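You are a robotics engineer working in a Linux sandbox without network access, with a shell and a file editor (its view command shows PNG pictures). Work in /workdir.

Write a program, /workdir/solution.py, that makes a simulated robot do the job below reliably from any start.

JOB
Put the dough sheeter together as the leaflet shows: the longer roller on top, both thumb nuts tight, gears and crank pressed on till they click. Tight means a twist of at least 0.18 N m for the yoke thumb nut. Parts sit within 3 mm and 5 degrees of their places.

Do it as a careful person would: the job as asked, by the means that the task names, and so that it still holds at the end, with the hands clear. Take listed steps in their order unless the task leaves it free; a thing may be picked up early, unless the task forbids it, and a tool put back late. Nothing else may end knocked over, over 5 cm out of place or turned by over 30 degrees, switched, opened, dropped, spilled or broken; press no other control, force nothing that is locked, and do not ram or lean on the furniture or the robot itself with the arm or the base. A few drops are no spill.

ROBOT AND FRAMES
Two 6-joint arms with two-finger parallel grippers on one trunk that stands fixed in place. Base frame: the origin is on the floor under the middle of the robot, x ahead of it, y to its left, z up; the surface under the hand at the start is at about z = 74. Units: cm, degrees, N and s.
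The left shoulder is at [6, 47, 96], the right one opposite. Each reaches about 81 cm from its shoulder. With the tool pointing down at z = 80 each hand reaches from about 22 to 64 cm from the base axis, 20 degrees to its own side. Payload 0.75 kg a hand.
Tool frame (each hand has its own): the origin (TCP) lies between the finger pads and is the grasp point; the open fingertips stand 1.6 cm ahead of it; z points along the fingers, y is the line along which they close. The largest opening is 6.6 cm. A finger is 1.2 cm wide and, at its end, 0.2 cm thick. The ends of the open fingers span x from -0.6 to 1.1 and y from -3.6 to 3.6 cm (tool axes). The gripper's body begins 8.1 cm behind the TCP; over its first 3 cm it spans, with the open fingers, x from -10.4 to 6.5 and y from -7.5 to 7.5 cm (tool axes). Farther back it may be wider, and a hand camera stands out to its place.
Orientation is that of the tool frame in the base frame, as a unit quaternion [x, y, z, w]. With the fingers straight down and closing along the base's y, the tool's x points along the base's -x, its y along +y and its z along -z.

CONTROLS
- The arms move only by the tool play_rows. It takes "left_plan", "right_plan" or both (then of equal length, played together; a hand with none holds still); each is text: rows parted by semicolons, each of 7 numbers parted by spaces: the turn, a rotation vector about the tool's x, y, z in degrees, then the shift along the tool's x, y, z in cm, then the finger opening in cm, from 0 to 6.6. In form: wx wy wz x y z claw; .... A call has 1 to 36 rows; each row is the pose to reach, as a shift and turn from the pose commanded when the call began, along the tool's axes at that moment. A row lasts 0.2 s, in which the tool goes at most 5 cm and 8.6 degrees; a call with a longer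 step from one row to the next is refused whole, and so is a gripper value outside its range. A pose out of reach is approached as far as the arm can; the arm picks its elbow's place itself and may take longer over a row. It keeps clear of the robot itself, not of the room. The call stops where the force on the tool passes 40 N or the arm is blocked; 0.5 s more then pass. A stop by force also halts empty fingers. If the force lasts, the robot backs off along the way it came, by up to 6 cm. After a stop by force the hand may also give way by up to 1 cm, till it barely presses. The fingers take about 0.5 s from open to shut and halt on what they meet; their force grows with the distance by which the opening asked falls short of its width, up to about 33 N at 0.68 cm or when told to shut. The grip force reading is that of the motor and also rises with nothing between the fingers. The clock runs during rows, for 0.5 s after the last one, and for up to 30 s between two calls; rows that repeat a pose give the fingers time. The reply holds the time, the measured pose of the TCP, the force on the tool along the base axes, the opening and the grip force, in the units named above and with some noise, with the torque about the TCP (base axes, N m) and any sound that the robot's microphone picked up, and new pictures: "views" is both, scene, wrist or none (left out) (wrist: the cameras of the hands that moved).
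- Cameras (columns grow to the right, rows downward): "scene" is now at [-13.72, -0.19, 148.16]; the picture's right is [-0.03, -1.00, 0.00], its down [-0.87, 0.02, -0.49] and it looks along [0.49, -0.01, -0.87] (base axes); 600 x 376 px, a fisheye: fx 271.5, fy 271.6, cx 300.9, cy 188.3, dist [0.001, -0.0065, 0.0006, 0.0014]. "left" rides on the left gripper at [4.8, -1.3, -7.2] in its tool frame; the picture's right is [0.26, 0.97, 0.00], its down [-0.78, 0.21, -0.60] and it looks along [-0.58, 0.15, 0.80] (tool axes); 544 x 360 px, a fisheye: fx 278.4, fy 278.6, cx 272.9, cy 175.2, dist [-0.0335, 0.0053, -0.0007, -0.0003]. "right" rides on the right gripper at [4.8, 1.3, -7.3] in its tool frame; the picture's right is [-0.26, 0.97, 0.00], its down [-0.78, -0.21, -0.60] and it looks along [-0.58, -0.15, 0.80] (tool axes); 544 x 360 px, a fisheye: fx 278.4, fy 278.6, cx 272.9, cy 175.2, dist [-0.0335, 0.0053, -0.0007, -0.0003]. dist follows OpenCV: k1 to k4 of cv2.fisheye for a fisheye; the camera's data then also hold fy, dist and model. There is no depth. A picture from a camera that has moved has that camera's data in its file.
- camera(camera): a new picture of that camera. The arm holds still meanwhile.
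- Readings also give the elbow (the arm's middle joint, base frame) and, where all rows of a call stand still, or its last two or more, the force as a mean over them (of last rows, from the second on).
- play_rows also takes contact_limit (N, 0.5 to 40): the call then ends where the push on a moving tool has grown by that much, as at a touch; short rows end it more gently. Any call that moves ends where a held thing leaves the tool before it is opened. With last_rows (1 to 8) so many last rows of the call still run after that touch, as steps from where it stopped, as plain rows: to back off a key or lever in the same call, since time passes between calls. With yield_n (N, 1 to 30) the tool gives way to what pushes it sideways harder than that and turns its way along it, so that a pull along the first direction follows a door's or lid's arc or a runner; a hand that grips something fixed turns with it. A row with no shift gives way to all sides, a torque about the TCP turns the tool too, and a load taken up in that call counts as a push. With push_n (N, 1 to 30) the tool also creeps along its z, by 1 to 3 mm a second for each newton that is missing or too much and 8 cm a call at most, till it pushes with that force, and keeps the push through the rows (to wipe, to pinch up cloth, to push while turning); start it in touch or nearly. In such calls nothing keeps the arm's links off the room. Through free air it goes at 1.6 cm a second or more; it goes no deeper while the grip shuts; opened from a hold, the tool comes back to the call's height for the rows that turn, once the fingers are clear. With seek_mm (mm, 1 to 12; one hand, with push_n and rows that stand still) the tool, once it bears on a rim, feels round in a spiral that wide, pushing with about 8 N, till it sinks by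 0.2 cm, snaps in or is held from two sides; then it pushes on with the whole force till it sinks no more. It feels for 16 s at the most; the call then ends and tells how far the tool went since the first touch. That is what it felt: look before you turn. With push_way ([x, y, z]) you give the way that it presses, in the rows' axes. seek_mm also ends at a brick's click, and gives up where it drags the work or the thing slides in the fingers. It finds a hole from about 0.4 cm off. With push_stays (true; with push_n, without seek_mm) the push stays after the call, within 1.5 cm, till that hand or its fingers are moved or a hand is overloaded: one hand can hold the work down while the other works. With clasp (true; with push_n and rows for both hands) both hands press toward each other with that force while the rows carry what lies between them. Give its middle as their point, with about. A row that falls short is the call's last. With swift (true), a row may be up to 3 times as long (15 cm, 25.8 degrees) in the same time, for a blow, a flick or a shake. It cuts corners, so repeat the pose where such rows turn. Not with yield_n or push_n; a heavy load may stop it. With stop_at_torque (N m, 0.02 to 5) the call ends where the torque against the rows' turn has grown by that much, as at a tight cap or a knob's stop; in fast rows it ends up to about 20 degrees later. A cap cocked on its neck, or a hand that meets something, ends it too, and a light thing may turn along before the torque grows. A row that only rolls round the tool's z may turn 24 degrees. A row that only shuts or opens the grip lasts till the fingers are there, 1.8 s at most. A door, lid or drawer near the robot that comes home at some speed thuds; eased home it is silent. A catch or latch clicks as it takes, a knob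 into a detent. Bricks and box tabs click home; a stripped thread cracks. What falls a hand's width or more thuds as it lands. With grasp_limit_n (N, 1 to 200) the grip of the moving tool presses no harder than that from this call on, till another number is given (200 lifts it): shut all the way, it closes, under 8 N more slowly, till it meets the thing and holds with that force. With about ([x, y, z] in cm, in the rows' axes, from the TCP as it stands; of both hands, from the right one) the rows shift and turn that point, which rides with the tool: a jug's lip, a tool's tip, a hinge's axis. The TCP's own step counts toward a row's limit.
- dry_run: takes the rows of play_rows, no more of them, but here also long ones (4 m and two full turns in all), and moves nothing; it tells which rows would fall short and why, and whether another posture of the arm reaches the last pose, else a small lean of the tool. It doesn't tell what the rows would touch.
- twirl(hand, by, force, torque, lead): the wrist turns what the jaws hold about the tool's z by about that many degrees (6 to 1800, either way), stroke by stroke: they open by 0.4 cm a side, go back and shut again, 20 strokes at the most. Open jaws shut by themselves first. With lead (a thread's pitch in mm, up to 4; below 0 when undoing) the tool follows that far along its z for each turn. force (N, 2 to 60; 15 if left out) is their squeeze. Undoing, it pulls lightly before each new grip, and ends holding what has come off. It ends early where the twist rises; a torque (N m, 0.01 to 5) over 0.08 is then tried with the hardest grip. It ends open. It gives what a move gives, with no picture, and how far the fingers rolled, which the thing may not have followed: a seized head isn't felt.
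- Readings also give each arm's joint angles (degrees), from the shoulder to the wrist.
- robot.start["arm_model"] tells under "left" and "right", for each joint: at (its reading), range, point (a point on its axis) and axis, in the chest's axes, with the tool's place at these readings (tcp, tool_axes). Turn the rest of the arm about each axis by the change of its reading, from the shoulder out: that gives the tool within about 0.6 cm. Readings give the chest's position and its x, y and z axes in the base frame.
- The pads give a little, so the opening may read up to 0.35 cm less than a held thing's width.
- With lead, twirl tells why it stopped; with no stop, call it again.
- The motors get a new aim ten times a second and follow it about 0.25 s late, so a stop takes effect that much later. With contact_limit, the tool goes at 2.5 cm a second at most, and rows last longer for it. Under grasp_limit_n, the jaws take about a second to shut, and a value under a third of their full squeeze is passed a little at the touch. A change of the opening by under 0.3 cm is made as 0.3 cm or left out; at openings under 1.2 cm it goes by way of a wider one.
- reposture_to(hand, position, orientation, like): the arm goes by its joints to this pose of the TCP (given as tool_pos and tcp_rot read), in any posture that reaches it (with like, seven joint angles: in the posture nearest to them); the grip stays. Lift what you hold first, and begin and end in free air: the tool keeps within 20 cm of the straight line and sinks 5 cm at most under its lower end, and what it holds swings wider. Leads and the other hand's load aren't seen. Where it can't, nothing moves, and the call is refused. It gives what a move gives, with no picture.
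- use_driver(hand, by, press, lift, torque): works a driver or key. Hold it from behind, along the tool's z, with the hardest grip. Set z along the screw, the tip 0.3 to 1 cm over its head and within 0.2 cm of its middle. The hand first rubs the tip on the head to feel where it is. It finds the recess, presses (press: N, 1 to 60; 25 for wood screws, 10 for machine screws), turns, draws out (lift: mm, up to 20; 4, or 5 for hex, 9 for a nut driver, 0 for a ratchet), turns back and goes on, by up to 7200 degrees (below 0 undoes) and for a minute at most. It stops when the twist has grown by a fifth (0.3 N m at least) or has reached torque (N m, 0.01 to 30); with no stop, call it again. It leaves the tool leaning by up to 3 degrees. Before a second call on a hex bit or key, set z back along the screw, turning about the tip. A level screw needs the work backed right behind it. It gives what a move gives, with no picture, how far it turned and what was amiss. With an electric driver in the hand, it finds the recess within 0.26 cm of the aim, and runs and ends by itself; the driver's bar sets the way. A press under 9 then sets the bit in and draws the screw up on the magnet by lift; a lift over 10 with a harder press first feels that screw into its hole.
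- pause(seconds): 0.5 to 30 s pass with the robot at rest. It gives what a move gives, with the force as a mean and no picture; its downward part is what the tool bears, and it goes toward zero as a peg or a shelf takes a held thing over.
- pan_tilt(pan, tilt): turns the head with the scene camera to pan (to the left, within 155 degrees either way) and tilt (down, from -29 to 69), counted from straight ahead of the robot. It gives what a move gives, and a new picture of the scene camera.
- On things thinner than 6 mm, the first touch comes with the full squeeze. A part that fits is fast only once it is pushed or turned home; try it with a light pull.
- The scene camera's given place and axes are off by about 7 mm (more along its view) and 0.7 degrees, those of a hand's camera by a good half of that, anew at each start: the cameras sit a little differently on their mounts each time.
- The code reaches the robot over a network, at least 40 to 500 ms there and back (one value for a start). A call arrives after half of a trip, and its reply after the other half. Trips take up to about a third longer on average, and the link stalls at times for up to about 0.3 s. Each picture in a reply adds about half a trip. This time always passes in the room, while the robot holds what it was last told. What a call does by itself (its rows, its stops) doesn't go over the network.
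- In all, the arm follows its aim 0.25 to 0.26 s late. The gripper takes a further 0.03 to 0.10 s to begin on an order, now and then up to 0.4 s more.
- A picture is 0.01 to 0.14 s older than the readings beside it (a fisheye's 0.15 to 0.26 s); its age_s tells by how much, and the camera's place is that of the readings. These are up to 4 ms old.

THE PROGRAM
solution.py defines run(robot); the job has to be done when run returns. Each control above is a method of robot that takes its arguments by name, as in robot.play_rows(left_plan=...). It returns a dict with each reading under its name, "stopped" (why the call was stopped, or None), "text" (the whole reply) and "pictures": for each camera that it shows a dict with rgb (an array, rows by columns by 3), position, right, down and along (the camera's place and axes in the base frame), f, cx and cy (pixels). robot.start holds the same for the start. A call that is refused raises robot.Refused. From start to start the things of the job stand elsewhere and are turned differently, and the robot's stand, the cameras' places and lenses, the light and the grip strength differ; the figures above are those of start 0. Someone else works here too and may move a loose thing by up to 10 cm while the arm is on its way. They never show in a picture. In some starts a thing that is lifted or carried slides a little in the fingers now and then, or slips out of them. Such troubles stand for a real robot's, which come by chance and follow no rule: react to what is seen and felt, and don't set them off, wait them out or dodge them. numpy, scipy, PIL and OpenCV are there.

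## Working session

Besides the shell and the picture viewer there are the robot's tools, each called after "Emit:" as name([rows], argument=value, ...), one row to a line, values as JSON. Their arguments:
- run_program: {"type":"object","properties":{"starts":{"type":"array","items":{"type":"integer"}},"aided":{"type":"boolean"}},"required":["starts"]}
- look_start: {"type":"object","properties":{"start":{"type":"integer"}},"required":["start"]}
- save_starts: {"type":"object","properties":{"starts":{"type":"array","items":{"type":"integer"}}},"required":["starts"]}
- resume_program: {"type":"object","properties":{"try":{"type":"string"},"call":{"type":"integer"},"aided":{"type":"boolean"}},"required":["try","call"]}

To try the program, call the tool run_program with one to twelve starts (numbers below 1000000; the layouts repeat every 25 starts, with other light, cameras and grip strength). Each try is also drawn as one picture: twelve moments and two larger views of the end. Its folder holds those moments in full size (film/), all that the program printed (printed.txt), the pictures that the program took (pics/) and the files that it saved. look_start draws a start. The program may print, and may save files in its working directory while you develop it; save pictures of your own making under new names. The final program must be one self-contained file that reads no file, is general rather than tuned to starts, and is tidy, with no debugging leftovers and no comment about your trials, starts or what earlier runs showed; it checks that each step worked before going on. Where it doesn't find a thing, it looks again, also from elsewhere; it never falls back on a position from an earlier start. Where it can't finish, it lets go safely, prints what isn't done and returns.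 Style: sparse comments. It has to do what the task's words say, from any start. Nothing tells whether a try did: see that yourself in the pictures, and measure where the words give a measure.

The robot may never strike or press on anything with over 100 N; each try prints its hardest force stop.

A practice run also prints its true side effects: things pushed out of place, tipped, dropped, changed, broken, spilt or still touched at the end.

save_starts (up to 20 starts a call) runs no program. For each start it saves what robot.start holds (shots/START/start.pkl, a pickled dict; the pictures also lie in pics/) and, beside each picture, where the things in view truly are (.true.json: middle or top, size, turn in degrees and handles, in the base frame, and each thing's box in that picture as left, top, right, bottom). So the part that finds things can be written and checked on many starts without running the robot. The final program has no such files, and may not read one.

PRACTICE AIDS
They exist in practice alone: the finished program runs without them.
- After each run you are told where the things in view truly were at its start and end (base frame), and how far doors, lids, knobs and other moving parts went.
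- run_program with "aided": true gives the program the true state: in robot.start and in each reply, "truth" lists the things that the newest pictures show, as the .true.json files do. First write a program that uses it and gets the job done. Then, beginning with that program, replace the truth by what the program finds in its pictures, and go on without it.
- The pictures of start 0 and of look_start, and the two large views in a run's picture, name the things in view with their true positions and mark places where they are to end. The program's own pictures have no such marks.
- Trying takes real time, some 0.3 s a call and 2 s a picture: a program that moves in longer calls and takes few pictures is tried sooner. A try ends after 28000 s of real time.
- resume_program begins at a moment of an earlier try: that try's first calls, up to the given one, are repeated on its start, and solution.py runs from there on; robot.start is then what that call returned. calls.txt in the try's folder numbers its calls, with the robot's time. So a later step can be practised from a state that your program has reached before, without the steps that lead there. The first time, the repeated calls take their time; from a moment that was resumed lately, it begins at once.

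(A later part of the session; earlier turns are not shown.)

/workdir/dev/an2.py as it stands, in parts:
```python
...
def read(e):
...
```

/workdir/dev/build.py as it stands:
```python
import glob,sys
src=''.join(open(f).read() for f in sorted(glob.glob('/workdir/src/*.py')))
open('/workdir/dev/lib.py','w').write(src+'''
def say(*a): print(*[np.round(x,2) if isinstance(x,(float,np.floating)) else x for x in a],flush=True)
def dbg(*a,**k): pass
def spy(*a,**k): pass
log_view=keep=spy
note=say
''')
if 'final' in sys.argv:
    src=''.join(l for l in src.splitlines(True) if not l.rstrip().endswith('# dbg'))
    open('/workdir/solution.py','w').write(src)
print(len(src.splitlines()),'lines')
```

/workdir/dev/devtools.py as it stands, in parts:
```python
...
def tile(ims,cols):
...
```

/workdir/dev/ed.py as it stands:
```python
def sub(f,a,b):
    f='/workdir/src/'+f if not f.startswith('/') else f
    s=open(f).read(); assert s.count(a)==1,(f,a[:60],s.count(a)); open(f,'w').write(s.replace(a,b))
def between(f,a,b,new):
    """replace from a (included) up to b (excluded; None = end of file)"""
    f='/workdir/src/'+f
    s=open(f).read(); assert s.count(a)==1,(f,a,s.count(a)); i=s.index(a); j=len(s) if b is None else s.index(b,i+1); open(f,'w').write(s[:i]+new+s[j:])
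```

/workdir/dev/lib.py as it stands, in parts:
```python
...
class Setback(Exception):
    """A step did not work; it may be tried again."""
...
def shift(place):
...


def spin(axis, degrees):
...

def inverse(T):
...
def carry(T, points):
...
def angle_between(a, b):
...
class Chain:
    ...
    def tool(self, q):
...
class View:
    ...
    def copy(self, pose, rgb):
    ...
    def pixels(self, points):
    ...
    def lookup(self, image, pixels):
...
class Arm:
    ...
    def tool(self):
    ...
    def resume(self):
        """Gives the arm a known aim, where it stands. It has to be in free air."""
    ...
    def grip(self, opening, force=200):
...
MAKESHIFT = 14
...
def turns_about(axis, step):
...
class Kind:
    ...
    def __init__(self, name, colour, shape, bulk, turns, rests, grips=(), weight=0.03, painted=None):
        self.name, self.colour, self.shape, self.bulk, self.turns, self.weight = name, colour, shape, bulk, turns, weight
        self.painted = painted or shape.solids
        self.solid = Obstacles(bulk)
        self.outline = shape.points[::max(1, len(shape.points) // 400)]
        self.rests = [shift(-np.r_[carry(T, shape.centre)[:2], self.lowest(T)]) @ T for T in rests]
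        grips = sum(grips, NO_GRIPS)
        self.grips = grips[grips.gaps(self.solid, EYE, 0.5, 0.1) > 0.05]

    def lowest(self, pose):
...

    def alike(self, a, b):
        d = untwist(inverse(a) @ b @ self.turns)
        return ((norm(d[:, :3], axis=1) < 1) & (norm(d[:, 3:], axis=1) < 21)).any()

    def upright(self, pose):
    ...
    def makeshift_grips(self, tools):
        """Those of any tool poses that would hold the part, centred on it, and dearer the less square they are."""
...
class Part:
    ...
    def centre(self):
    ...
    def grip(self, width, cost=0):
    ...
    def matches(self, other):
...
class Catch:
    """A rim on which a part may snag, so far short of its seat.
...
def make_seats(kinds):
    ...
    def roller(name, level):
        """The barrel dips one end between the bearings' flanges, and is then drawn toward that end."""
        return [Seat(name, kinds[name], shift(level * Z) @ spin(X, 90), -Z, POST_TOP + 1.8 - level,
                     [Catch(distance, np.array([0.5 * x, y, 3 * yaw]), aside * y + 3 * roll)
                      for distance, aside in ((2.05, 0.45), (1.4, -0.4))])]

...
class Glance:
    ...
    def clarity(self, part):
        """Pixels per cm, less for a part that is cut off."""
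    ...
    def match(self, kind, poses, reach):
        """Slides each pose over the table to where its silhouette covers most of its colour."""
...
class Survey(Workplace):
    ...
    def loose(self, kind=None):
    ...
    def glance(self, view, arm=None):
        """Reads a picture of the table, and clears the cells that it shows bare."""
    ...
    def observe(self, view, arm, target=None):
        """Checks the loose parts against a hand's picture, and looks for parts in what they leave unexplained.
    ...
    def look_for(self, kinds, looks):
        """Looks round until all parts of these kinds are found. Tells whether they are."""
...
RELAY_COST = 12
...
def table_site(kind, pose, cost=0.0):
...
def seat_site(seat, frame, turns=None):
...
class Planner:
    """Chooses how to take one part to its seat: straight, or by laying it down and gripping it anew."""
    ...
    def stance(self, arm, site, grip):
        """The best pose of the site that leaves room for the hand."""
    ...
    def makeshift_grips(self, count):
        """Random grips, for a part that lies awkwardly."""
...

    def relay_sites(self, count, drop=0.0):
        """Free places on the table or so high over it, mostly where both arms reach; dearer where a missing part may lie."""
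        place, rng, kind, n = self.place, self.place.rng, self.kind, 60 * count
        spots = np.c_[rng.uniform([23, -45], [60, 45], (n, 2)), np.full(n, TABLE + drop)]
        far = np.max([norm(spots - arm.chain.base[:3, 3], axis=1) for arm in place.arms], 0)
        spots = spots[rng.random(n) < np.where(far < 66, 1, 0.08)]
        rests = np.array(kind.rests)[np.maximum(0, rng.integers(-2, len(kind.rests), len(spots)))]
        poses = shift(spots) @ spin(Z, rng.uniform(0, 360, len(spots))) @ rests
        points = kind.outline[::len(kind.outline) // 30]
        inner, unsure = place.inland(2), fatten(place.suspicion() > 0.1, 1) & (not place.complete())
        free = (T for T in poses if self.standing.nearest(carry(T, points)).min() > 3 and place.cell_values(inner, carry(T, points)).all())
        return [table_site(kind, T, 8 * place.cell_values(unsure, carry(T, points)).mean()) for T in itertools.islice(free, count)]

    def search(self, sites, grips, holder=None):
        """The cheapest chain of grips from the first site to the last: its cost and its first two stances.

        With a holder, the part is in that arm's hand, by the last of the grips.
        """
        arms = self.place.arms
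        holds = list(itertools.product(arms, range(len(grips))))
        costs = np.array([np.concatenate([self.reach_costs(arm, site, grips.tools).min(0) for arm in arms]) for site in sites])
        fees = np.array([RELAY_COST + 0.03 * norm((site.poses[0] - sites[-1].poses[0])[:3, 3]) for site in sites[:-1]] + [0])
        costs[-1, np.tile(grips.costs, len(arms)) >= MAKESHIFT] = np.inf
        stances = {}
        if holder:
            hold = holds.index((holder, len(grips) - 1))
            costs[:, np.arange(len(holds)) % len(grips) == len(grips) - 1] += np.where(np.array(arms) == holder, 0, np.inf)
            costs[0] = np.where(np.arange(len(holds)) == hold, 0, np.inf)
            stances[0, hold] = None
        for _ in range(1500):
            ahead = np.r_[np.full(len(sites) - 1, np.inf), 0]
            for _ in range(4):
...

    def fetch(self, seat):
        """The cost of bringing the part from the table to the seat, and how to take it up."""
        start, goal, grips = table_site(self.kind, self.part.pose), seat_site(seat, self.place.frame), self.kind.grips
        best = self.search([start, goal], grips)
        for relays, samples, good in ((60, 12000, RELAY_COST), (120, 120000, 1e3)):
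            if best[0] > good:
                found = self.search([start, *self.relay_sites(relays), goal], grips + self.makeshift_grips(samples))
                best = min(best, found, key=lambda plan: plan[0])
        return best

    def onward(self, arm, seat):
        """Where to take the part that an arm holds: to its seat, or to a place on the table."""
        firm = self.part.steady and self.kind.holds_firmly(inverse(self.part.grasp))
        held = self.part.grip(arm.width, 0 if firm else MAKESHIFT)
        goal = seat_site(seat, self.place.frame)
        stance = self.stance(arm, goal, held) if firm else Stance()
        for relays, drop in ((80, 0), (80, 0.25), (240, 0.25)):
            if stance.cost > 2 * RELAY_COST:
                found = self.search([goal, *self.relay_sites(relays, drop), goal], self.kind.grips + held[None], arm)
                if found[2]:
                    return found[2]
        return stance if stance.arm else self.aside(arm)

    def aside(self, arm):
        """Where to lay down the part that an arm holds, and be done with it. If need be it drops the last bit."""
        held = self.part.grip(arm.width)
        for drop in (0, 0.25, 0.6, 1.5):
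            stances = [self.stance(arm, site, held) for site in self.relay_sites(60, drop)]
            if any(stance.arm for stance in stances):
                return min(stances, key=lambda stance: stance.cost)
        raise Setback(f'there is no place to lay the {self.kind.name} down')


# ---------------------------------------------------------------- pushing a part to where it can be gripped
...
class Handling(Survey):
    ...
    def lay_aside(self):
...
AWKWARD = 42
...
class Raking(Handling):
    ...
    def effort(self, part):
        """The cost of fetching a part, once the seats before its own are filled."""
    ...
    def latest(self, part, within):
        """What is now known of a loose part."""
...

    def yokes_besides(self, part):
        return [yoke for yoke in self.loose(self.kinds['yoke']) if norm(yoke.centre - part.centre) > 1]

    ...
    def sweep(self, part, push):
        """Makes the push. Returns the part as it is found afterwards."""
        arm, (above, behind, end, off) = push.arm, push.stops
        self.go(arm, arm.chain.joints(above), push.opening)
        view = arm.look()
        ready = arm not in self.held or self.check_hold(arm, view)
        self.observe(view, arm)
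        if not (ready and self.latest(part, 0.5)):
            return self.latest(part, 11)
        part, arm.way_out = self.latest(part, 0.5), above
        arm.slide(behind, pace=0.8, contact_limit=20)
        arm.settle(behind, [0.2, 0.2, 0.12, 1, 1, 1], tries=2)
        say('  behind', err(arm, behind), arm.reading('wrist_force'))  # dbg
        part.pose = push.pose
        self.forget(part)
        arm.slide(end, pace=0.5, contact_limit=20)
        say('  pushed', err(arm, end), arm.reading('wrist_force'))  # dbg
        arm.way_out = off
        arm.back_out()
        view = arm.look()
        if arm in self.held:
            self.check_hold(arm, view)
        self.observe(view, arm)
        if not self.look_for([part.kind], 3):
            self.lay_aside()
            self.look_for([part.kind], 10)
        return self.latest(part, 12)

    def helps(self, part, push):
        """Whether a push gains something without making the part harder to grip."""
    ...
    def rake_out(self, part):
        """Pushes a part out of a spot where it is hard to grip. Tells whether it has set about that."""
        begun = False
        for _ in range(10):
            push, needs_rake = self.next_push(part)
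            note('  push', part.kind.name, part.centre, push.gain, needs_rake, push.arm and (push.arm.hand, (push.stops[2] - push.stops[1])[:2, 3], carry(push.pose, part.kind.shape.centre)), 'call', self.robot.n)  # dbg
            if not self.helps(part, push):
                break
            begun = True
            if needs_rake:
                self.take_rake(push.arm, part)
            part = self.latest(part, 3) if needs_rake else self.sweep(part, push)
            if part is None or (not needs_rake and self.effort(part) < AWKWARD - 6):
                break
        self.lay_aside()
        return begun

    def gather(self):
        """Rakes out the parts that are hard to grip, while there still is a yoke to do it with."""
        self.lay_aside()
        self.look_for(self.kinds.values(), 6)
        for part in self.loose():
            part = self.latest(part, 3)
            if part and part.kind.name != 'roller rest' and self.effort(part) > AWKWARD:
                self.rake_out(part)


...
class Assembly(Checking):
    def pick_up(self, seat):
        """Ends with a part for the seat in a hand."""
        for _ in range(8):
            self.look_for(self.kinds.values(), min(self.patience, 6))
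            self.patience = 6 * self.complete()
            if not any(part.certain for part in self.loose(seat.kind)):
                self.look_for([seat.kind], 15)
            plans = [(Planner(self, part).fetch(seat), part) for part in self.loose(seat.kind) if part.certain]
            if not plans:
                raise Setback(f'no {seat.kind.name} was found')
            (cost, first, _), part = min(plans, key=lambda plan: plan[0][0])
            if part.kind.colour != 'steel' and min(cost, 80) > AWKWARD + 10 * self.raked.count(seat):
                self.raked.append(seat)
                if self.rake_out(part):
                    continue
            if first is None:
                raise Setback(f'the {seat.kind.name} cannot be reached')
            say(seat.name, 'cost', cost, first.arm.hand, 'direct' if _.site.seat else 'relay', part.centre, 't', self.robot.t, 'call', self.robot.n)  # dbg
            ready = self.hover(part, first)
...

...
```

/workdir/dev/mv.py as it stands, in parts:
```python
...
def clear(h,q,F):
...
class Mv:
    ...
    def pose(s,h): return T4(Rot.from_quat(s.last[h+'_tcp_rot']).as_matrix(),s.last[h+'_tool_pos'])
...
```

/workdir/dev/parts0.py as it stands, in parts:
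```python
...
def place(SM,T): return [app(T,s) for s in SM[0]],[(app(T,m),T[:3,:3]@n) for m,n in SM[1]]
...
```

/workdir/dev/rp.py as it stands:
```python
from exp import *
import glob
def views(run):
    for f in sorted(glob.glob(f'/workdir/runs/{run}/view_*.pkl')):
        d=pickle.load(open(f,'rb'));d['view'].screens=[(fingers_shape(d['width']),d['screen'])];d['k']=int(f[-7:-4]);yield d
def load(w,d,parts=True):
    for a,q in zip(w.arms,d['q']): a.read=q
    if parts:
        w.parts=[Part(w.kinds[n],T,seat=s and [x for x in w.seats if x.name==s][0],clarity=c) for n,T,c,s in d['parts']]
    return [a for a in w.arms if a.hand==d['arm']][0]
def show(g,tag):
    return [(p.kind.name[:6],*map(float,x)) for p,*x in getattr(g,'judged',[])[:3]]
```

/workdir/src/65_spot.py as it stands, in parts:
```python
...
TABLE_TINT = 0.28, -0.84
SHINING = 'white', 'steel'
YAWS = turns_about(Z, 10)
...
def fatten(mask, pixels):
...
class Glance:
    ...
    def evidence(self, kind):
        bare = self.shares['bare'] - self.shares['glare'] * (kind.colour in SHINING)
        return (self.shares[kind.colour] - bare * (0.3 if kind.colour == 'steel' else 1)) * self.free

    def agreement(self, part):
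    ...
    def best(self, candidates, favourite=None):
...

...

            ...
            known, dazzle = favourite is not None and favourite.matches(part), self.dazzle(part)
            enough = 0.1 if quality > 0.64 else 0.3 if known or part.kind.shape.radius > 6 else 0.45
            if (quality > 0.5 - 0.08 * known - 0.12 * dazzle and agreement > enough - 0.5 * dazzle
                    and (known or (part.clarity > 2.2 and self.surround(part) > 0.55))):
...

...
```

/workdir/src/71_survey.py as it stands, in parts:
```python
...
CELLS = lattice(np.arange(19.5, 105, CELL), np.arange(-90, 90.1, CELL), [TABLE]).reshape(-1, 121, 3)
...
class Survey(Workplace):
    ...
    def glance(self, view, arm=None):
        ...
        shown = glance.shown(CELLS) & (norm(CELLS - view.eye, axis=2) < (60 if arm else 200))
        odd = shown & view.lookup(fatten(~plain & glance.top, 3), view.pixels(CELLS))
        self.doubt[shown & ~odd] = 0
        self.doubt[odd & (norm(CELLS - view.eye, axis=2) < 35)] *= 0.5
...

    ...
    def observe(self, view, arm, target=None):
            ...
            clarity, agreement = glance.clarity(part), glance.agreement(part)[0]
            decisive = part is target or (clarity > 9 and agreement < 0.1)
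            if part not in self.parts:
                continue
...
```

```bash
cd /workdir; cat dev/ex5.py | head -40; python - <<'E'
import glob,re,collections
rows=collections.defaultdict(list)
for f in sorted(glob.glob('runs/0[34][5-9]*/log.txt')):
    seq=[];name=None
    for l in open(f):
        m=re.match(r'([a-z ]+) cost',l)
        if m: name=m.group(1).replace('left ','').replace('right ','')
        if 'lined up' in l: seq=[]
        m=re.match(r'\s+feel ([\d.]+) left ([-\d.]+)',l)
        if m: seq.append((float(m.group(1)),float(m.group(2))))
        ok='  down' in l;bad='SETBACK' in l and ('go down' in l or 'go in' in l or 'click' in l)
        if (ok or bad) and seq:
            for c in sorted(set(s[0] for s in seq)):
                v=[s[1] for s in seq if s[0]==c];rows[name,c].append((round(c-v[-1],2),ok,len(set(v)),f[5:-8]))
            seq=[]
for k,v in rows.items():
    import numpy as np
    d=np.array([x[0] for x in v if x[1]]);print(k,len(v),'sunk ok pct',np.percentile(d,[0,2,10,25,50]).round(2),'wiggled',sum(x[2]>1 for x in v),'bad',[(x[0],x[3]) for x in v if not x[1]])
E
```

```text
# ex5.py runs levels variant : detection with brightened pictures
from rp import *
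import lib_old,collections
lib.say=lambda *a:None
new=lib.colour_shares
def old(rgb,t): s=lib_old.colour_shares(rgb,t);s["glare"]=s["pale"]=0*s["table"];return s
def bright(v,w,level):
    if not level: return v.rgb
    px=v.pixels(CELLS[w.top]);px=px[v.inside(px)];b=v.lookup(v.rgb,px)[:,2];b=np.median(b[b>.7*np.percentile(b,80)])
    return np.clip(v.rgb*(level/b),0,255).round().astype(np.uint8)
def test(g,w,p):
    free,sc=g.free.copy(),list(g.scenery)
    for o in w.loose():
        if o is not p and (o.kind.name!='roller rest' or p.kind.colour!='steel'): g.account_for(o)
    kinds=w.lookalikes(p.kind);c=g.view.pixels(carry(p.pose,np.vstack(p.kind.painted).mean(0)));r=p.kind.shape.radius*g.scale(p.centre)
    fresh=False
    for px in itertools.islice(g.blobs(p.kind.colour),5):
        if norm(px-c)<r:
            f=g.find(px,kinds);fresh=bool(f and p.matches(f))
            if fresh: break
    f=g.find(c,kinds,p);g.free,g.scenery=free,sc
    return fresh,bool(f and p.matches(f) and norm(f.centre-p.centre)<.4)
if __name__=='__main__':
  res=collections.defaultdict(list);fails=[]
  for run in eval(sys.argv[1]):
    w=resume(f'{run}/ck_s0.pkl',None);seen=collections.Counter()
    for d in views(run):
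        if d['tag']!='table' or len(d['parts'])<16 or d['held']: continue
        arm=load(w,d);v=d['view'];g=w.glance(v,arm)
        if g is None: continue
        P=[p for p in w.loose() if g.clarity(p)>8 and g.agreement(p)[0]>.3 and p.kind.colour in eval(sys.argv[4]) and seen[p.kind.name]<3]
        for p in P: seen[p.kind.name]+=1
        if not P: continue
        for level in eval(sys.argv[2]):
          u=v.copy(v.pose,bright(v,w,level));u.screens=list(v.screens)
          for name in eval(sys.argv[3]):
            lib.colour_shares=dict(old=old,new=new)[name];g=w.glance(u,arm)
            for p in P:
                r=test(g,w,p);res[p.kind.name,level,name].append(r)
                if name=='new' and not all(r): fails.append((run,d['k'],p.kind.name,p.centre.round(1).tolist(),level,r))
('bottom bearing', 8.6) 128 sunk ok pct [0.32 0.44 0.52 0.58 0.62] wiggled 6 bad []
('lower roller', 1.4) 64 sunk ok pct [0.5  0.51 0.6  0.69 0.83] wiggled 6 bad [(0.4, '035_start23'), (0.35, '048_start123')]
('lower roller', 2.05) 64 sunk ok pct [0.42 0.48 0.57 0.62 0.66] wiggled 0 bad [(0.67, '035_start23'), (0.74, '048_start123')]
('middle bearing', 1.7) 123 sunk ok pct [0.33 0.34 0.38 0.46 0.53] wiggled 6 bad []
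('middle bearing', 7.2) 123 sunk ok pct [0.44 0.45 0.5  0.57 0.62] wiggled 9 bad []
('upper roller', 1.4) 62 sunk ok pct [0.31 0.36 0.45 0.56 0.69] wiggled 4 bad [(0.32, '048_start123')]
('upper roller', 2.05) 62 sunk ok pct [0.51 0.53 0.58 0.6  0.63] wiggled 0 bad [(0.61, '048_start123')]
('top bearing', 1.7) 121 sunk ok pct [0.3  0.35 0.4  0.45 0.52] wiggled 9 bad []
('top bearing', 3.5) 121 sunk ok pct [0.32 0.38 0.49 0.55 0.6 ] wiggled 8 bad []
('yoke', 1.0) 114 sunk ok pct [0.38 0.49 0.56 0.6  0.68] wiggled 2 bad []
('yoke', 2.2) 114 sunk ok pct [0.34 0.48 0.55 0.63 0.69] wiggled 4 bad []
('thumb nut', 1.2) 112 sunk ok pct [0.36 0.45 0.51 0.55 0.57] wiggled 25 bad []
('white gear', 2.0) 59 sunk ok pct [0.48 0.48 0.53 0.62 0.69] wiggled 11 bad [(-0.02, '035_start24'), (0.08, '037_start32'), (-0.04, '037_start32'), (0.09, '037_start32'), (0.03, '037_start32')]
('red gear', 0.95) 57 sunk ok pct [0.35 0.38 0.47 0.51 0.57] wiggled 7 bad [(-0.93, '035_start6'), (-0.29, '035_start6'), (-0.9, '035_start6'), (-0.42, '035_start6')]
('red gear', 3.5) 59 sunk ok pct [0.45 0.5  0.6  0.69 0.74] wiggled 19 bad [(0.34, '035_start6'), (0.37, '035_start6'), (0.37, '035_start6'), (0.46, '035_start6'), (-0.08, '035_start6'), (-0.05, '035_start6')]
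('crank', 1.3) 51 sunk ok pct [0.51 0.52 0.59 0.64 0.71] wiggled 37 bad []
```

```bash
cd /workdir; grep -n "^10[0-3] \|^10[0-3]:" runs/048_start119/calls.txt | cut -c1-300; head -3 runs/048_start119/calls.txt | cut -c1-300; cat src/70_cell.py
```

```text
100:100 306.2 s play_rows
101:101 306.3 s camera
102:102 312.1 s play_rows
103:103 313.2 s play_rows
1 1.7 s reposture_to
2 5.0 s play_rows
3 6.0 s reposture_to


# ---------------------------------------------------------------- the workplace

class Workplace:
    """The two arms, and what is known of the table they work at."""

    def __init__(self, robot):
        self.robot = robot
        self.arms = [Arm(robot, 'left', -1), Arm(robot, 'right', 1)]
        self.rng = np.random.default_rng(0)
        self.frame_shape = frame_shape()
        self.kinds = make_kinds()
        self.seats = make_seats(self.kinds)
        self.calibration = None
        self.leaflet = None
        self.flanks = np.array([-61.0, 61.0])
        self.parts = []
        self.held = {}
        self.mishaps = []

    @property
    def frame(self):
        return self.calibration.frame

    def other(self, arm):
        return self.arms[1 - self.arms.index(arm)]

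    def furniture(self):
        """What never moves: the table, walls that may stand beside it, the robot's own stand, the frame and the leaflet."""
        bulk = [crate((-50, 150), (-150, 150), (0, TABLE)), crate((-30, 17.5), (-65, 65), (77, 83.4))]
        bulk += [crate((-50, 150), (y, 3 * y), (0, 200)) for y in self.flanks]
        bulk += [rod(9, carry(a.nominal.base, -13 * Z), carry(a.nominal.base, 4 * Z)) for a in self.arms]
        if self.calibration is None:
            return bulk + [crate((20, 150), (-150, 150), (0, TABLE + 18))]
        return bulk + [b.at(self.frame) for b in frame_bulk()] + [b.at(self.leaflet) for b in leaflet_bulk()]

    def standing(self, but=()):
        return [part for part in self.parts if part not in but and part not in self.held.values()]

    def bulk(self, but=(), table=True):
        return self.furniture()[not table:] + [b.at(part.pose) for part in self.standing(but) for b in part.kind.bulk]

    def obstacles(self, but=(), table=True):
        return Obstacles(self.bulk(but, table))

    def traffic(self, arm, floor=TABLE + CLUTTER):
        """What a travelling arm keeps away from: also the other arm, and whatever may lie on the table."""
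        return Obstacles(self.bulk() + [crate((18, 150), (-150, 150), (0, floor))] + arm_bulk(self.other(arm)))

    def scenery(self, but=()):
        return [(self.frame_shape, self.frame)] + [(part.kind.shape, part.pose) for part in self.standing(but)]

    def body(self, arm):
        part = self.held.get(arm)
        return Body(arm.width, carry(part.grasp, part.kind.outline)) if part else hand_body(round(arm.opening, 1))

    def move(self, arm, goal, margin=2.0, rest=0):
        """Takes the arm through free air to a posture."""
        if arm.lost:
            arm.resume()
        body = self.body(arm)
        lowest = carry(arm.chain.tool([arm.q, goal]), body.balls[..., :3].reshape(-1, 3))[..., 2].min()
        obstacles = self.traffic(arm, min(TABLE + CLUTTER, lowest - 1))
        path, gaps = find_route(arm.chain, body, arm.load, obstacles, arm.q, goal, margin, self.rng)
        way = arm.follow(path, np.clip(1.2 * gaps, 1.2, 4.2), rest)
        arm.learn(goal, way)

    def park(self, arm):
        if np.abs(arm.q - PARKED)[:5].max() > 8:
            self.move(arm, np.r_[PARKED[:5], np.clip(arm.q[5], -100, 100)])

    def go(self, arm, goal, opening, margin=2.0):
        """Brings an empty hand to rest at a posture, with the other arm out of the way."""
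        self.park(self.other(arm))
        arm.opening = opening
        self.move(arm, goal, margin, rest=2)

    def viewpoints(self, arm, targets, distances, lowest=40, margin=2.5):
        """Random free postures whose camera looks at the targets from at least that many degrees above."""
        n = len(targets)
        camera = (shift(targets) @ spin(Z, self.rng.uniform(0, 360, n)) @ spin(Y, 180 - self.rng.uniform(0, 90 - lowest, n))
                  @ spin(Z, self.rng.uniform(0, 360, n)) @ shift(-self.rng.uniform(*distances, (n, 1)) * Z))
        q = arm.chain.joints(camera @ spin(X, -8) @ inverse(arm.mount))
        q = q[(slack(q) > 8) & (np.abs(q[:, 3]) < 100)][:300]
        return q[self.traffic(arm).gap(arm.chain, hand_body(OPEN), q, margin) >= margin] if len(q) else q

    def calibrate(self, arm):
        """Looks at the frame from many postures. Returns the pictures, with their readings."""
        taken = []
        for count in (7, 4, 4):
            targets = carry(self.frame, 8 * Z) + self.rng.normal(0, 1.5, (4000, 3))
            postures = self.viewpoints(arm, targets, (21, 30), lowest=25, margin=4.5)
            new = []
            for q in self.calibration.most_telling(arm, postures, count):
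                self.move(arm, q, margin=4.5, rest=2)
                new.append((arm.read, arm.look()))
            taken += new
            self.calibration.see_fingers(arm, [view for _, view in taken])
            for read, view in new:
                self.calibration.see_frame(arm, read, arm.reposed(read, view), self.frame_shape, wide=True)
                view.cache.clear()
            self.calibration.solve()
            if arm in self.calibration.mounts and self.calibration.agreeing(arm) >= 6:
                return taken
        raise Setback(f'the {arm.hand} arm could not be calibrated')
```

```bash
cd /workdir; python - <<'E'
import glob,re
for f in sorted(glob.glob('runs/0[34][5-9]*/log.txt')):
    L=open(f).read().split('\n');last=None
    for i,l in enumerate(L):
        if ' cost ' in l: last=l
        if 'SETBACK' in l and ('left the tool' in l or 'not in the fingers' in l):
            nxt=next((x for x in L[i+1:] if ' cost ' in x or 'FAILED' in x),'')
            ctx=[x.split()[0] for x in L[max(0,i-3):i] if x.strip()]
            g=lambda s:re.sub(r'\s+',' ',re.sub(r'cost [\d.]+ | t .*','',s or ''))
            print(f[5:-8],g(last),'|',re.search(r'row \d+',l) and re.search(r'row \d+',l).group(),ctx[-1],'->',g(nxt)[-45:])
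E
```

```text
035_start11 left bottom bearing left relay [49.78 11.13 74.7 ] | row 8 width -> ottom bearing left direct [51.89 14.43 74.7 ]
035_start9 right yoke right direct [ 50.31 -14.33 74.45] | row 7 width -> right yoke right direct [ 50.11 -14.5 74.49]
036_start4  | row 8 width -> ('no top bearing could be taken up') call 353
037_start32 right bottom bearing left direct [54.98 19.43 74.7 ] | row 8 width -> ottom bearing left direct [55.37 19.25 74.7 ]
037_start43 left bottom bearing right direct [38.9 -5.55 74.7 ] | row 7 hold -> ottom bearing left direct [48.08 31.58 74.7 ]
037_start48 left thumb nut right direct [ 57.18 -29.28 74.6 ] | row 8 hold ->  thumb nut right direct [ 62.53 -58.11 74.6 ]
037_start49 crank right direct [ 42.65 -31.65 75.01] | row 8 width -> crank right direct [ 40.61 -30.08 75.01]
039_start73 left top bearing right direct [29.89 21.17 75.7 ] | row 9 width -> t top bearing right relay [25.65 17.37 75.15]
047_start101 left yoke right direct [ 51.36 -20.78 74.5 ] | row 6 width -> left yoke right direct [ 51.74 -21.57 74.5 ]
047_start103 white gear right direct [ 53.53 -17.34 75.1 ] | row 10 hold -> white gear right direct [ 48.21 -16.41 75.1 ]
047_start103 crank right direct [ 46.98 -45.1 75.01] | row 6 hold -> crank right direct [ 56.9 -52.04 75.01]
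047_start108 white gear right direct [ 41.82 -21.7 75.1 ] | row 23 hold -> white gear right direct [29.26 5.36 75.1 ]
047_start111 left bottom bearing left direct [50.64 19.53 74.7 ] | row 8 width -> bottom bearing left relay [49.76 11.07 74.7 ]
048_start116 left yoke left direct [28.06 -0.55 74.5 ] | row 8 width -> left yoke left direct [28.36 -0.61 74.5 ]
048_start117 right middle bearing left relay [54.08 1.23 75.85] | row 6 width ->  middle bearing left relay [53.34 1.37 75.85]
048_start119 right bottom bearing right direct [31.7 7.45 74.7 ] | row 23 hold -> tback('no bottom bearing was found') call 395
048_start122 red gear right direct [ 32.15 -16.6 75.1 ] | row 9 hold -> red gear right direct [ 28.18 -15.28 75.1 ]
048_start124 right top bearing left direct [23.68 38.14 75.7 ] | row 21 hold -> left yoke left direct [59.1 14.78 74.5 ]
048_start124 right top bearing left direct [23.68 38.14 75.7 ] | row 13 hold -> left yoke left direct [59.1 14.78 74.5 ]
048_start124 right top bearing left direct [23.68 38.14 75.7 ] | row 2 hold -> left yoke left direct [59.1 14.78 74.5 ]
```

```bash
cd /workdir/dev; cat h5.py h9.py; grep -n "push\|SETBACK\|effort\|behind\| cost " ../runs/036_start4/log.txt | tail -n 32 | cut -c1-170
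```

```text
from rp import *
lib.say=lambda *a:None
CASES=(('032_start4','s7','top bearing',(64,-2)),('032_start8','s9','yoke',(61,-2)),('035_start24','s9','yoke',(54,7)),('035_start23','s7','top bearing',(64,-1)),('030_start3','s1','bottom bearing',(60,9)),('035_start0','s14','crank',(57,-8)),('034_start14','s2','yoke',(64,5)),('034_start18','s1','crank',(64,-12)),('034_start18','s1','top bearing',(61,3)),('032_start21','s4','middle bearing',(55,-15)),('032_start17','s9','yoke',(23,-13)),('035_start11','s7','yoke',(24,4)),('032_start1','s2','yoke',(67,-14)),('035_start13','s4','middle bearing',(60,12)))
def case(k):
    run,ck,name,at=CASES[k]
    w=resume(f'{run}/ck_{ck}.pkl',None);c=w.loose(w.kinds[name]);w.mishaps=[]
    return w,min(c,key=lambda p:norm(p.centre[:2]-at))
if __name__=='__main__':
  for k in eval(sys.argv[1]):
    w,p=case(k);t=time.time();pl=Planner(w,p);seat=[s for s in w.seats if s.kind is p.kind][-1]
    cost,a,b=pl.fetch(seat)
    print(k,CASES[k][0],p.kind.name,p.centre.round(1),'frame',w.frame[:2,3].round(),'yaw',round(untwist(p.pose)[5]),'ease',round(pl.ease(p.centre),3),'cost',np.round(cost),a and (a.arm.hand,round(float(a.grip.costs)),round(a.cost),a.tool[:3,2].round(1)),round(time.time()-t),'s',flush=True)
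from h6 import *
ims=[]
for k in eval(sys.argv[1]):
  w,p=case(k);m=Map(w,p,10);K=w.kinds['yoke'];im=m.scene(f'{k} {p.kind.name}');seat=[s for s in w.seats if s.kind is p.kind][-1]
  for step in range(int(sys.argv[4])):
    t=time.time();pl=Pusher(w,p);t1=time.time()-t;res=[]
    for tilt in eval(sys.argv[3]):
        if tilt is None: res.append((pl.by_finger(),None,None));continue
        g=grip_poses([0,-3,0.3],np.sign(tilt)*X,-Z,np.array([tilt]))[0]
        for arm in w.arms: res.append((pl.by_rake(arm,K,inverse(g),1.8),g,tilt))
    push,g,tilt=max(res,key=lambda r:r[0].gain);txt=' '.join('%.1f'%r[0].gain for r in res);far=pl.remoteness(p.pose);cost=np.inf
    if push.stops:
        p.pose=push.pose;cost=Planner(w,p).fetch(seat)[0];txt+=f' cost after {cost:.0f}'
        m.dots(carry(push.pose,p.kind.outline),(255,0,255))
        for T,col in zip(push.stops[1:3],((255,0,0),(0,0,255))):
            if g is not None: m.dots(carry(T@inverse(g),K.outline),col,0)
        txt+=f' {push.arm.hand} z {push.stops[1][:3,2].round(1)} rake {g is not None and (push.stops[1]@inverse(g))[:3,1].round(1)} move {(push.stops[2]-push.stops[1])[:2,3].round(1)}'
    print(k,p.kind.name,'far %.1f |'%far,txt,'%.0f/%.0f s'%(t1,time.time()-t),flush=True)
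    if cost<36 or not push.stops: break
  ims.append(m.im);cv2.imwrite('../tmp/'+sys.argv[2]+'.png',tile(list(ims),4))
83:  push top bearing [68.38 -4.98 75.7 ] 0 True None call 353
84:  push top bearing [68.38 -4.98 75.7 ] 0 True None call 353
85:  push top bearing [68.38 -4.98 75.7 ] 0 True None call 353
86:  push top bearing [68.38 -4.98 75.7 ] 0 True None call 353
87:SETBACK right top bearing no top bearing could be taken up call 353
88:  push top bearing [68.38 -4.98 75.7 ] 0 True None call 353
89:  push top bearing [68.38 -4.98 75.7 ] 0 True None call 353
90:  push top bearing [68.38 -4.98 75.7 ] 0 True None call 353
91:  push top bearing [68.38 -4.98 75.7 ] 0 True None call 353
92:  push top bearing [68.38 -4.98 75.7 ] 0 True None call 353
93:  push top bearing [68.38 -4.98 75.7 ] 0 True None call 353
94:  push top bearing [68.38 -4.98 75.7 ] 0 True None call 353
95:  push top bearing [68.38 -4.98 75.7 ] 0 True None call 353
96:SETBACK right top bearing no top bearing could be taken up call 353
97:  push top bearing [68.38 -4.98 75.7 ] 0 True None call 353
98:  push top bearing [68.38 -4.98 75.7 ] 0 True None call 353
99:  push top bearing [68.38 -4.98 75.7 ] 0 True None call 353
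100:  push top bearing [68.38 -4.98 75.7 ] 0 True None call 353
101:  push top bearing [68.38 -4.98 75.7 ] 0 True None call 353
102:  push top bearing [68.38 -4.98 75.7 ] 0 True None call 353
103:  push top bearing [68.38 -4.98 75.7 ] 0 True None call 353
104:  push top bearing [68.38 -4.98 75.7 ] 0 True None call 353
105:SETBACK right top bearing no top bearing could be taken up call 353
106:  push top bearing [68.38 -4.98 75.7 ] 0 True None call 353
107:  push top bearing [68.38 -4.98 75.7 ] 0 True None call 353
108:  push top bearing [68.38 -4.98 75.7 ] 0 True None call 353
109:  push top bearing [68.38 -4.98 75.7 ] 0 True None call 353
110:  push top bearing [68.38 -4.98 75.7 ] 0 True None call 353
111:  push top bearing [68.38 -4.98 75.7 ] 0 True None call 353
112:  push top bearing [68.38 -4.98 75.7 ] 0 True None call 353
113:  push top bearing [68.38 -4.98 75.7 ] 0 True None call 353
114:SETBACK right top bearing no top bearing could be taken up call 353
```

```bash
cd /workdir/dev; cp lib.py lib_old.py; cat > /tmp/e.py <<'E'
from ed import *
sub('60_kinds.py',"""                     [Catch(distance, np.array([0.5 * x, y, 3 * yaw]), aside * y + 3 * roll)
                      for distance, aside in ((2.05, 0.45), (1.4, -0.4))])]""","""                     [Catch(distance, np.array([0.5 * x, y, 3 * yaw]), aside * y + 3 * roll, sink=sink)
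                      for distance, aside, sink in ((2.05, 0.45, 0.3), (1.4, -0.4, 0.45))])]""")
sub('60_kinds.py',"""        self.rests = [shift(-np.r_[carry(T, shape.centre)[:2], self.lowest(T)]) @ T for T in rests]
""","""        self.rests = [self.grounded(T) for T in rests]
""")
sub('60_kinds.py',"""    def alike(self, a, b):""","""    def grounded(self, pose):
        return shift(-np.r_[carry(pose, self.shape.centre)[:2], self.lowest(pose)]) @ pose

    def tilted(self, angle):
        \"\"\"Ways to stand aslant on the table from which it falls upright, and not far.\"\"\"
        poses = [self.grounded(T) for T in spin(X, angle) @ turns_about(Z, 15) @ self.rests[0]]
        return [T for T in poses if (carry(T, self.shape.centre) - carry(self.rests[0], self.shape.centre))[2] < 1.5]

    def alike(self, a, b):""")
sub('72_plan.py',"def relay_sites(self, count, drop=0.0):","def relay_sites(self, count, drop=0.0, rests=None):")
sub('72_plan.py',"""        rests = np.array(kind.rests)[np.maximum(0, rng.integers(-2, len(kind.rests), len(spots)))]
        poses = shift(spots) @ spin(Z, rng.uniform(0, 360, len(spots))) @ rests
""","""        rests = np.array(rests or kind.rests[:1] * 2 + kind.rests)
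        poses = shift(spots) @ spin(Z, rng.uniform(0, 360, len(spots))) @ rests[rng.integers(len(rests), size=len(spots))]
""")
sub('72_plan.py',"""        costs[-1, np.tile(grips.costs, len(arms)) >= MAKESHIFT] = np.inf
""","""        if sites[-1].seat:
            costs[-1, np.tile(grips.costs, len(arms)) >= MAKESHIFT] = np.inf
""")
between('72_plan.py',"    def fetch(self, seat):","    def onward(","""    def fetch(self, seat):
        \"\"\"The cost of bringing the part from the table to the seat, and how to take it up.\"\"\"
        start, goal, grips = table_site(self.kind, self.part.pose), seat_site(seat, self.place.frame), self.kind.grips
        plans = [self.search([start, goal], grips)]
        for relays, samples, good in ((60, 12000, RELAY_COST), (120, 120000, 1e3)):
            if min(plan[0] for plan in plans) > good:
                grips = self.kind.grips + self.makeshift_grips(samples)
                plans.append(self.search([start, *self.relay_sites(relays), goal], grips))
        if min(plan[0] for plan in plans) > 1e3 and not self.kind.upright(self.part.pose):
            plans.append(self.search([start, table_site(self.kind, self.part.pose, RELAY_COST)], grips))
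        return min(plans, key=lambda plan: plan[0])

""")
s=open('../src/72_plan.py').read();i=s.index("    def aside(self, arm):")
s=s[:i]+'''    def aside(self, arm):
        """Where to lay down the part that an arm holds: upright, if need be by letting it topple, or else in any way."""
        kind, held = self.kind, self.part.grip(arm.width)
        ways = [(0, kind.rests[:1]), (0.25, kind.rests[:1]), *((0.5, kind.tilted(angle)) for angle in (30, 45, 55))]
        for drop, rests in ways + [(drop, kind.rests) for drop in (0, 0.6, 1.5)]:
            stances = [self.stance(arm, site, held) for site in self.relay_sites(100, drop, rests)]
            if any(stance.arm for stance in stances):
                return min(stances, key=lambda stance: stance.cost)
        raise Setback(f'there is no place to lay the {kind.name} down')
'''
open('../src/72_plan.py','w').write(s)
sub('81_rake.py',"""    def yokes_besides(self, part):""","""    def trace(self, part):
        \"\"\"The same, after a look round if the part has been lost from sight.\"\"\"
        if not (self.latest(part, 3) or self.look_for([part.kind], 3)):
            self.lay_aside()
            self.look_for([part.kind], 12)
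        return self.latest(part, 12)

    def yokes_besides(self, part):""")
sub('81_rake.py',"""            return self.latest(part, 11)
""","""            return self.trace(part)
""")
sub('81_rake.py',"""        if not self.look_for([part.kind], 3):
            self.lay_aside()
            self.look_for([part.kind], 10)
        return self.latest(part, 12)

    def helps""","""        return self.trace(part)

    def helps""")
sub('81_rake.py',"part = self.latest(part, 3) if needs_rake else","part = self.trace(part) if needs_rake else")
sub('81_rake.py',"""        self.look_for(self.kinds.values(), 6)
        for part in self.loose():
            part = self.latest(part, 3)
            if part and part.kind.name != 'roller rest' and self.effort(part) > AWKWARD:
                self.rake_out(part)""","""        for limit in (AWKWARD, 2 * AWKWARD, 2 * AWKWARD):
            self.look_for(self.kinds.values(), 10)
            awkward = [part for part in self.loose() if part.kind.name != 'roller rest' and self.effort(part) > limit]
            if not awkward:
                return
            for part in filter(None, map(self.trace, awkward)):
                self.rake_out(part)""")
sub('85_job.py',"""            if not plans:
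                raise Setback(f'no {seat.kind.name} was found')
            (cost, first, _), part = min(plans, key=lambda plan: plan[0][0])
""","""            if not plans:
                self.doubt = self.top.astype(float)
                raise Setback(f'no {seat.kind.name} was found')
            plans.sort(key=lambda plan: plan[0][0])
            # A yoke that lies awkwardly goes first, while the other can still serve as a rake.
            (cost, first, _), part = plans[-1 if seat.kind.name == 'yoke' and plans[-1][0][0] > 2 * RELAY_COST else 0]
""")
E
PYTHONPATH=. python /tmp/e.py; python build.py; cat > d1.py <<'E'
from rp import *
lib.say=lambda *a:None
w=resume('048_start124/ck_s9.pkl',None);w.times_plain+=20;w.mishaps=[]
p=w.loose(w.kinds['yoke'])[0];print(p.pose.round(2));seat=w.seats[9]
for k in range(3):
    t=time.time();cost,a,b=Planner(w,p).fetch(seat);print(cost,a and (a.arm.hand,a.grip.costs,a.grip.widths,a.tool[:3,2]),time.time()-t)
    p0=p.pose;p.grasp=inverse(a.tool)@a.pose;p.pose=a.pose;w.held[a.arm]=p;a.arm.reply=dict(a.arm.reply);a.arm.reply[a.arm.hand+'_width']=float(a.grip.widths)-.1
    t=time.time();s=Planner(w,p).onward(a.arm,seat);print(' ',a.arm.width,s.cost,s.pose[:3,3].round(1),s.pose[2,:3].round(2),s.tool[:3,2].round(2),time.time()-t);w.held.clear();p.pose=p0
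E
python d1.py
```

```text
2952 lines
[[-0.   -1.   -0.07 25.43]
 [-0.   -0.07  1.   32.5 ]
 [-1.    0.   -0.   74.9 ]
 [ 0.    0.    0.    1.  ]]
16.0 ('left', array(4.), array(1.), array([-0.26, -0.02, -0.97])) 1.8384981155395508
  0.9 0.0 [58.3 22.3 76.5] [ 0.68 -0.18 -0.71] [ 0.21 -0.67 -0.71] 1.6578986644744873
16.0 ('left', array(4.), array(1.), array([-0.26, -0.02, -0.97])) 1.3667895793914795
  0.9 0.0 [36.  31.8 76.5] [ 0.68  0.18 -0.71] [-0.66 -0.43 -0.61] 1.6527411937713623
16.0 ('left', array(4.), array(1.), array([-0.26, -0.02, -0.97])) 1.2339942455291748
  0.9 0.0 [37.8 39.7 75.8] [0.68 0.18 0.71] [-0.55  0.57 -0.61] 1.5005195140838623
```

```bash
cd /workdir/dev; cat > b1.py <<'E'
# b1.py tag half : recognition benchmark on survey views (known parts kept? found afresh? phantoms?)
from rp import *
import collections,os
lib.say=lambda *a:None
runs=[r for r in sorted(os.listdir('../runs')) if r[:3] in('046','047','048')][int(sys.argv[2])::2]
res=collections.Counter();fails=[]
for run in runs:
    w=resume(f'{run}/ck_s0.pkl',None);truth=[Part(p.kind,p.pose,clarity=p.clarity) for p in w.parts]
    if len(truth)<16: continue
    for d in views(run):
        if d['tag']!='table' or d['target'] is not None: break
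        if d['k']<=15 and d['k']%3: continue
        arm=load(w,d);v=d['view']
        w.parts=[copy.copy(p) for p in truth];g=w.glance(v,arm)
        if g is None: continue
        C={p:g.clarity(p) for p in truth};w.observe(v,arm)
        for p in truth:
            if C[p]>4:
                ok=any(p.matches(q) for q in w.parts);res[p.kind.name,'kept',ok]+=1
                if not ok: fails.append((run,d['k'],p.kind.name,'lost',p.centre.round(1).tolist()))
        w.parts=[copy.copy(p) for p in truth if p.kind.colour not in('white',)];w.observe(v,arm)
        for p in truth:
            if C[p]>6 and p.kind.colour=='white': res[p.kind.name,'fresh',any(p.matches(q) for q in w.parts)]+=1
        for q in w.parts:
            if q.kind.colour=='white' and not any(p.matches(q) for p in truth):
                near=any(p.kind.colour=='white' and norm(p.centre-q.centre)<2.5 for p in truth)
                res[q.kind.name,'wrong' if near else 'phantom',True]+=1;fails.append((run,d['k'],q.kind.name,'wrong' if near else 'phantom',q.centre.round(1).tolist()))
pickle.dump((res,fails),open(f'../tmp/b1_{sys.argv[1]}_{sys.argv[2]}.pkl','wb'))
E
cat > b2.py <<'E'
import pickle,sys,collections
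for tag in sys.argv[1:]:
    R=collections.Counter()
    for h in '01': R+=pickle.load(open(f'../tmp/b1_{tag}_{h}.pkl','rb'))[0]
    print(tag,'; '.join(f'{k[:8]} {t} {R[k,t,True]}/{R[k,t,True]+R[k,t,False]}' for k,t in sorted({x[:2] for x in R},key=lambda x:x[::-1])))
E
export OMP_NUM_THREADS=1 OPENBLAS_NUM_THREADS=1; time (python b1.py base 0 & python b1.py base 1; wait); python b2.py base
```

```text
base middle b fresh 98/129; white ge fresh 37/38; bottom b kept 149/150; crank kept 45/45; lower ro kept 92/92; middle b kept 156/162; red gear kept 54/54; roller r kept 99/99; thumb nu kept 112/118; top bear kept 158/160; upper ro kept 92/92; white ge kept 53/53; yoke kept 100/100; white ge wrong 1/1
real	5m6.485s
user	9m51.515s
sys	0m1.431s
```

```bash
cd /workdir/dev; cat > /tmp/e.py <<'E'
from ed import *
sub('65_spot.py',"""        bare = self.shares['bare'] - self.shares['glare'] * (kind.colour in SHINING)
        return (self.shares[kind.colour] - bare * (0.3 if kind.colour == 'steel' else 1)) * self.free
""","""        \"\"\"Its colour speaks for a part and the table's against it, but less so where it may mirror the table.\"\"\"
        bare = self.shares['bare'] - self.shares['glare'] * (kind.colour in SHINING)
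        return (self.shares[kind.colour] - bare * SHINING.get(kind.colour, 1)) * self.free
""")
sub('65_spot.py',"SHINING = 'white', 'steel'","SHINING = {'white': 0.45, 'steel': 0.3}")
sub('65_spot.py',"""            enough = 0.1 if quality > 0.64 else 0.3 if known or part.kind.shape.radius > 6 else 0.45
""","""            enough = np.interp(quality, [0.55, 0.62], [0.3 if known or part.kind.shape.radius > 6 else 0.45, 0.1])
""")
sub('71_survey.py',"""            decisive = part is target or (clarity > 9 and agreement < 0.1)
""","""            decisive = part is target or (clarity > 9 and agreement < 0.1 and angle_between(view.eye - part.centre, Z) < 55)
""")
sub('71_survey.py',"""        odd = shown & view.lookup(fatten(~plain & glance.top, 3), view.pixels(CELLS))
""","""        marks = fatten(~plain & glance.top, 3)
        odd = shown & np.any([view.lookup(marks, view.pixels(CELLS + height * Z)) for height in (0, 3.5)], 0)
""")
E
PYTHONPATH=. python /tmp/e.py; python build.py; export OMP_NUM_THREADS=1 OPENBLAS_NUM_THREADS=1; time (python b1.py w45 0 & python b1.py w45 1; wait); python b2.py base w45; python - <<'E'
import pickle
for h in '01':
    for f in pickle.load(open(f'../tmp/b1_w45_{h}.pkl','rb'))[1]: print(f)
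E
```

```text
2954 lines
base middle b fresh 98/129; white ge fresh 37/38; bottom b kept 149/150; crank kept 45/45; lower ro kept 92/92; middle b kept 156/162; red gear kept 54/54; roller r kept 99/99; thumb nu kept 112/118; top bear kept 158/160; upper ro kept 92/92; white ge kept 53/53; yoke kept 100/100; white ge wrong 1/1
w45 middle b fresh 118/129; white ge fresh 36/38; bottom b kept 149/150; crank kept 45/45; lower ro kept 92/92; middle b kept 162/162; red gear kept 54/54; roller r kept 99/99; thumb nu kept 112/118; top bear kept 158/160; upper ro kept 92/92; white ge kept 53/53; yoke kept 100/100; white ge wrong 2/2
('046_start1017', 18, 'thumb nut', 'lost', [54.9, -29.5, 74.6])
('046_start1017', 19, 'thumb nut', 'lost', [54.9, -29.5, 74.6])
('046_start1017', 22, 'thumb nut', 'lost', [36.4, -57.0, 74.6])
('046_start1075', 9, 'thumb nut', 'lost', [43.4, -21.2, 74.6])
('047_start100', 21, 'thumb nut', 'lost', [43.5, -21.1, 74.6])
('047_start105', 23, 'top bearing', 'lost', [37.3, 21.4, 75.7])
('047_start105', 29, 'white gear', 'wrong', [29.3, -28.6, 75.1])
('046_start1019', 16, 'top bearing', 'lost', [38.1, 18.2, 75.7])
('047_start106', 12, 'bottom bearing', 'lost', [29.5, 46.7, 74.7])
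('047_start106', 20, 'thumb nut', 'lost', [51.2, -31.0, 74.6])
('048_start120', 6, 'white gear', 'wrong', [25.3, -6.2, 75.1])
real	5m13.966s
user	10m2.891s
sys	0m1.507s
```

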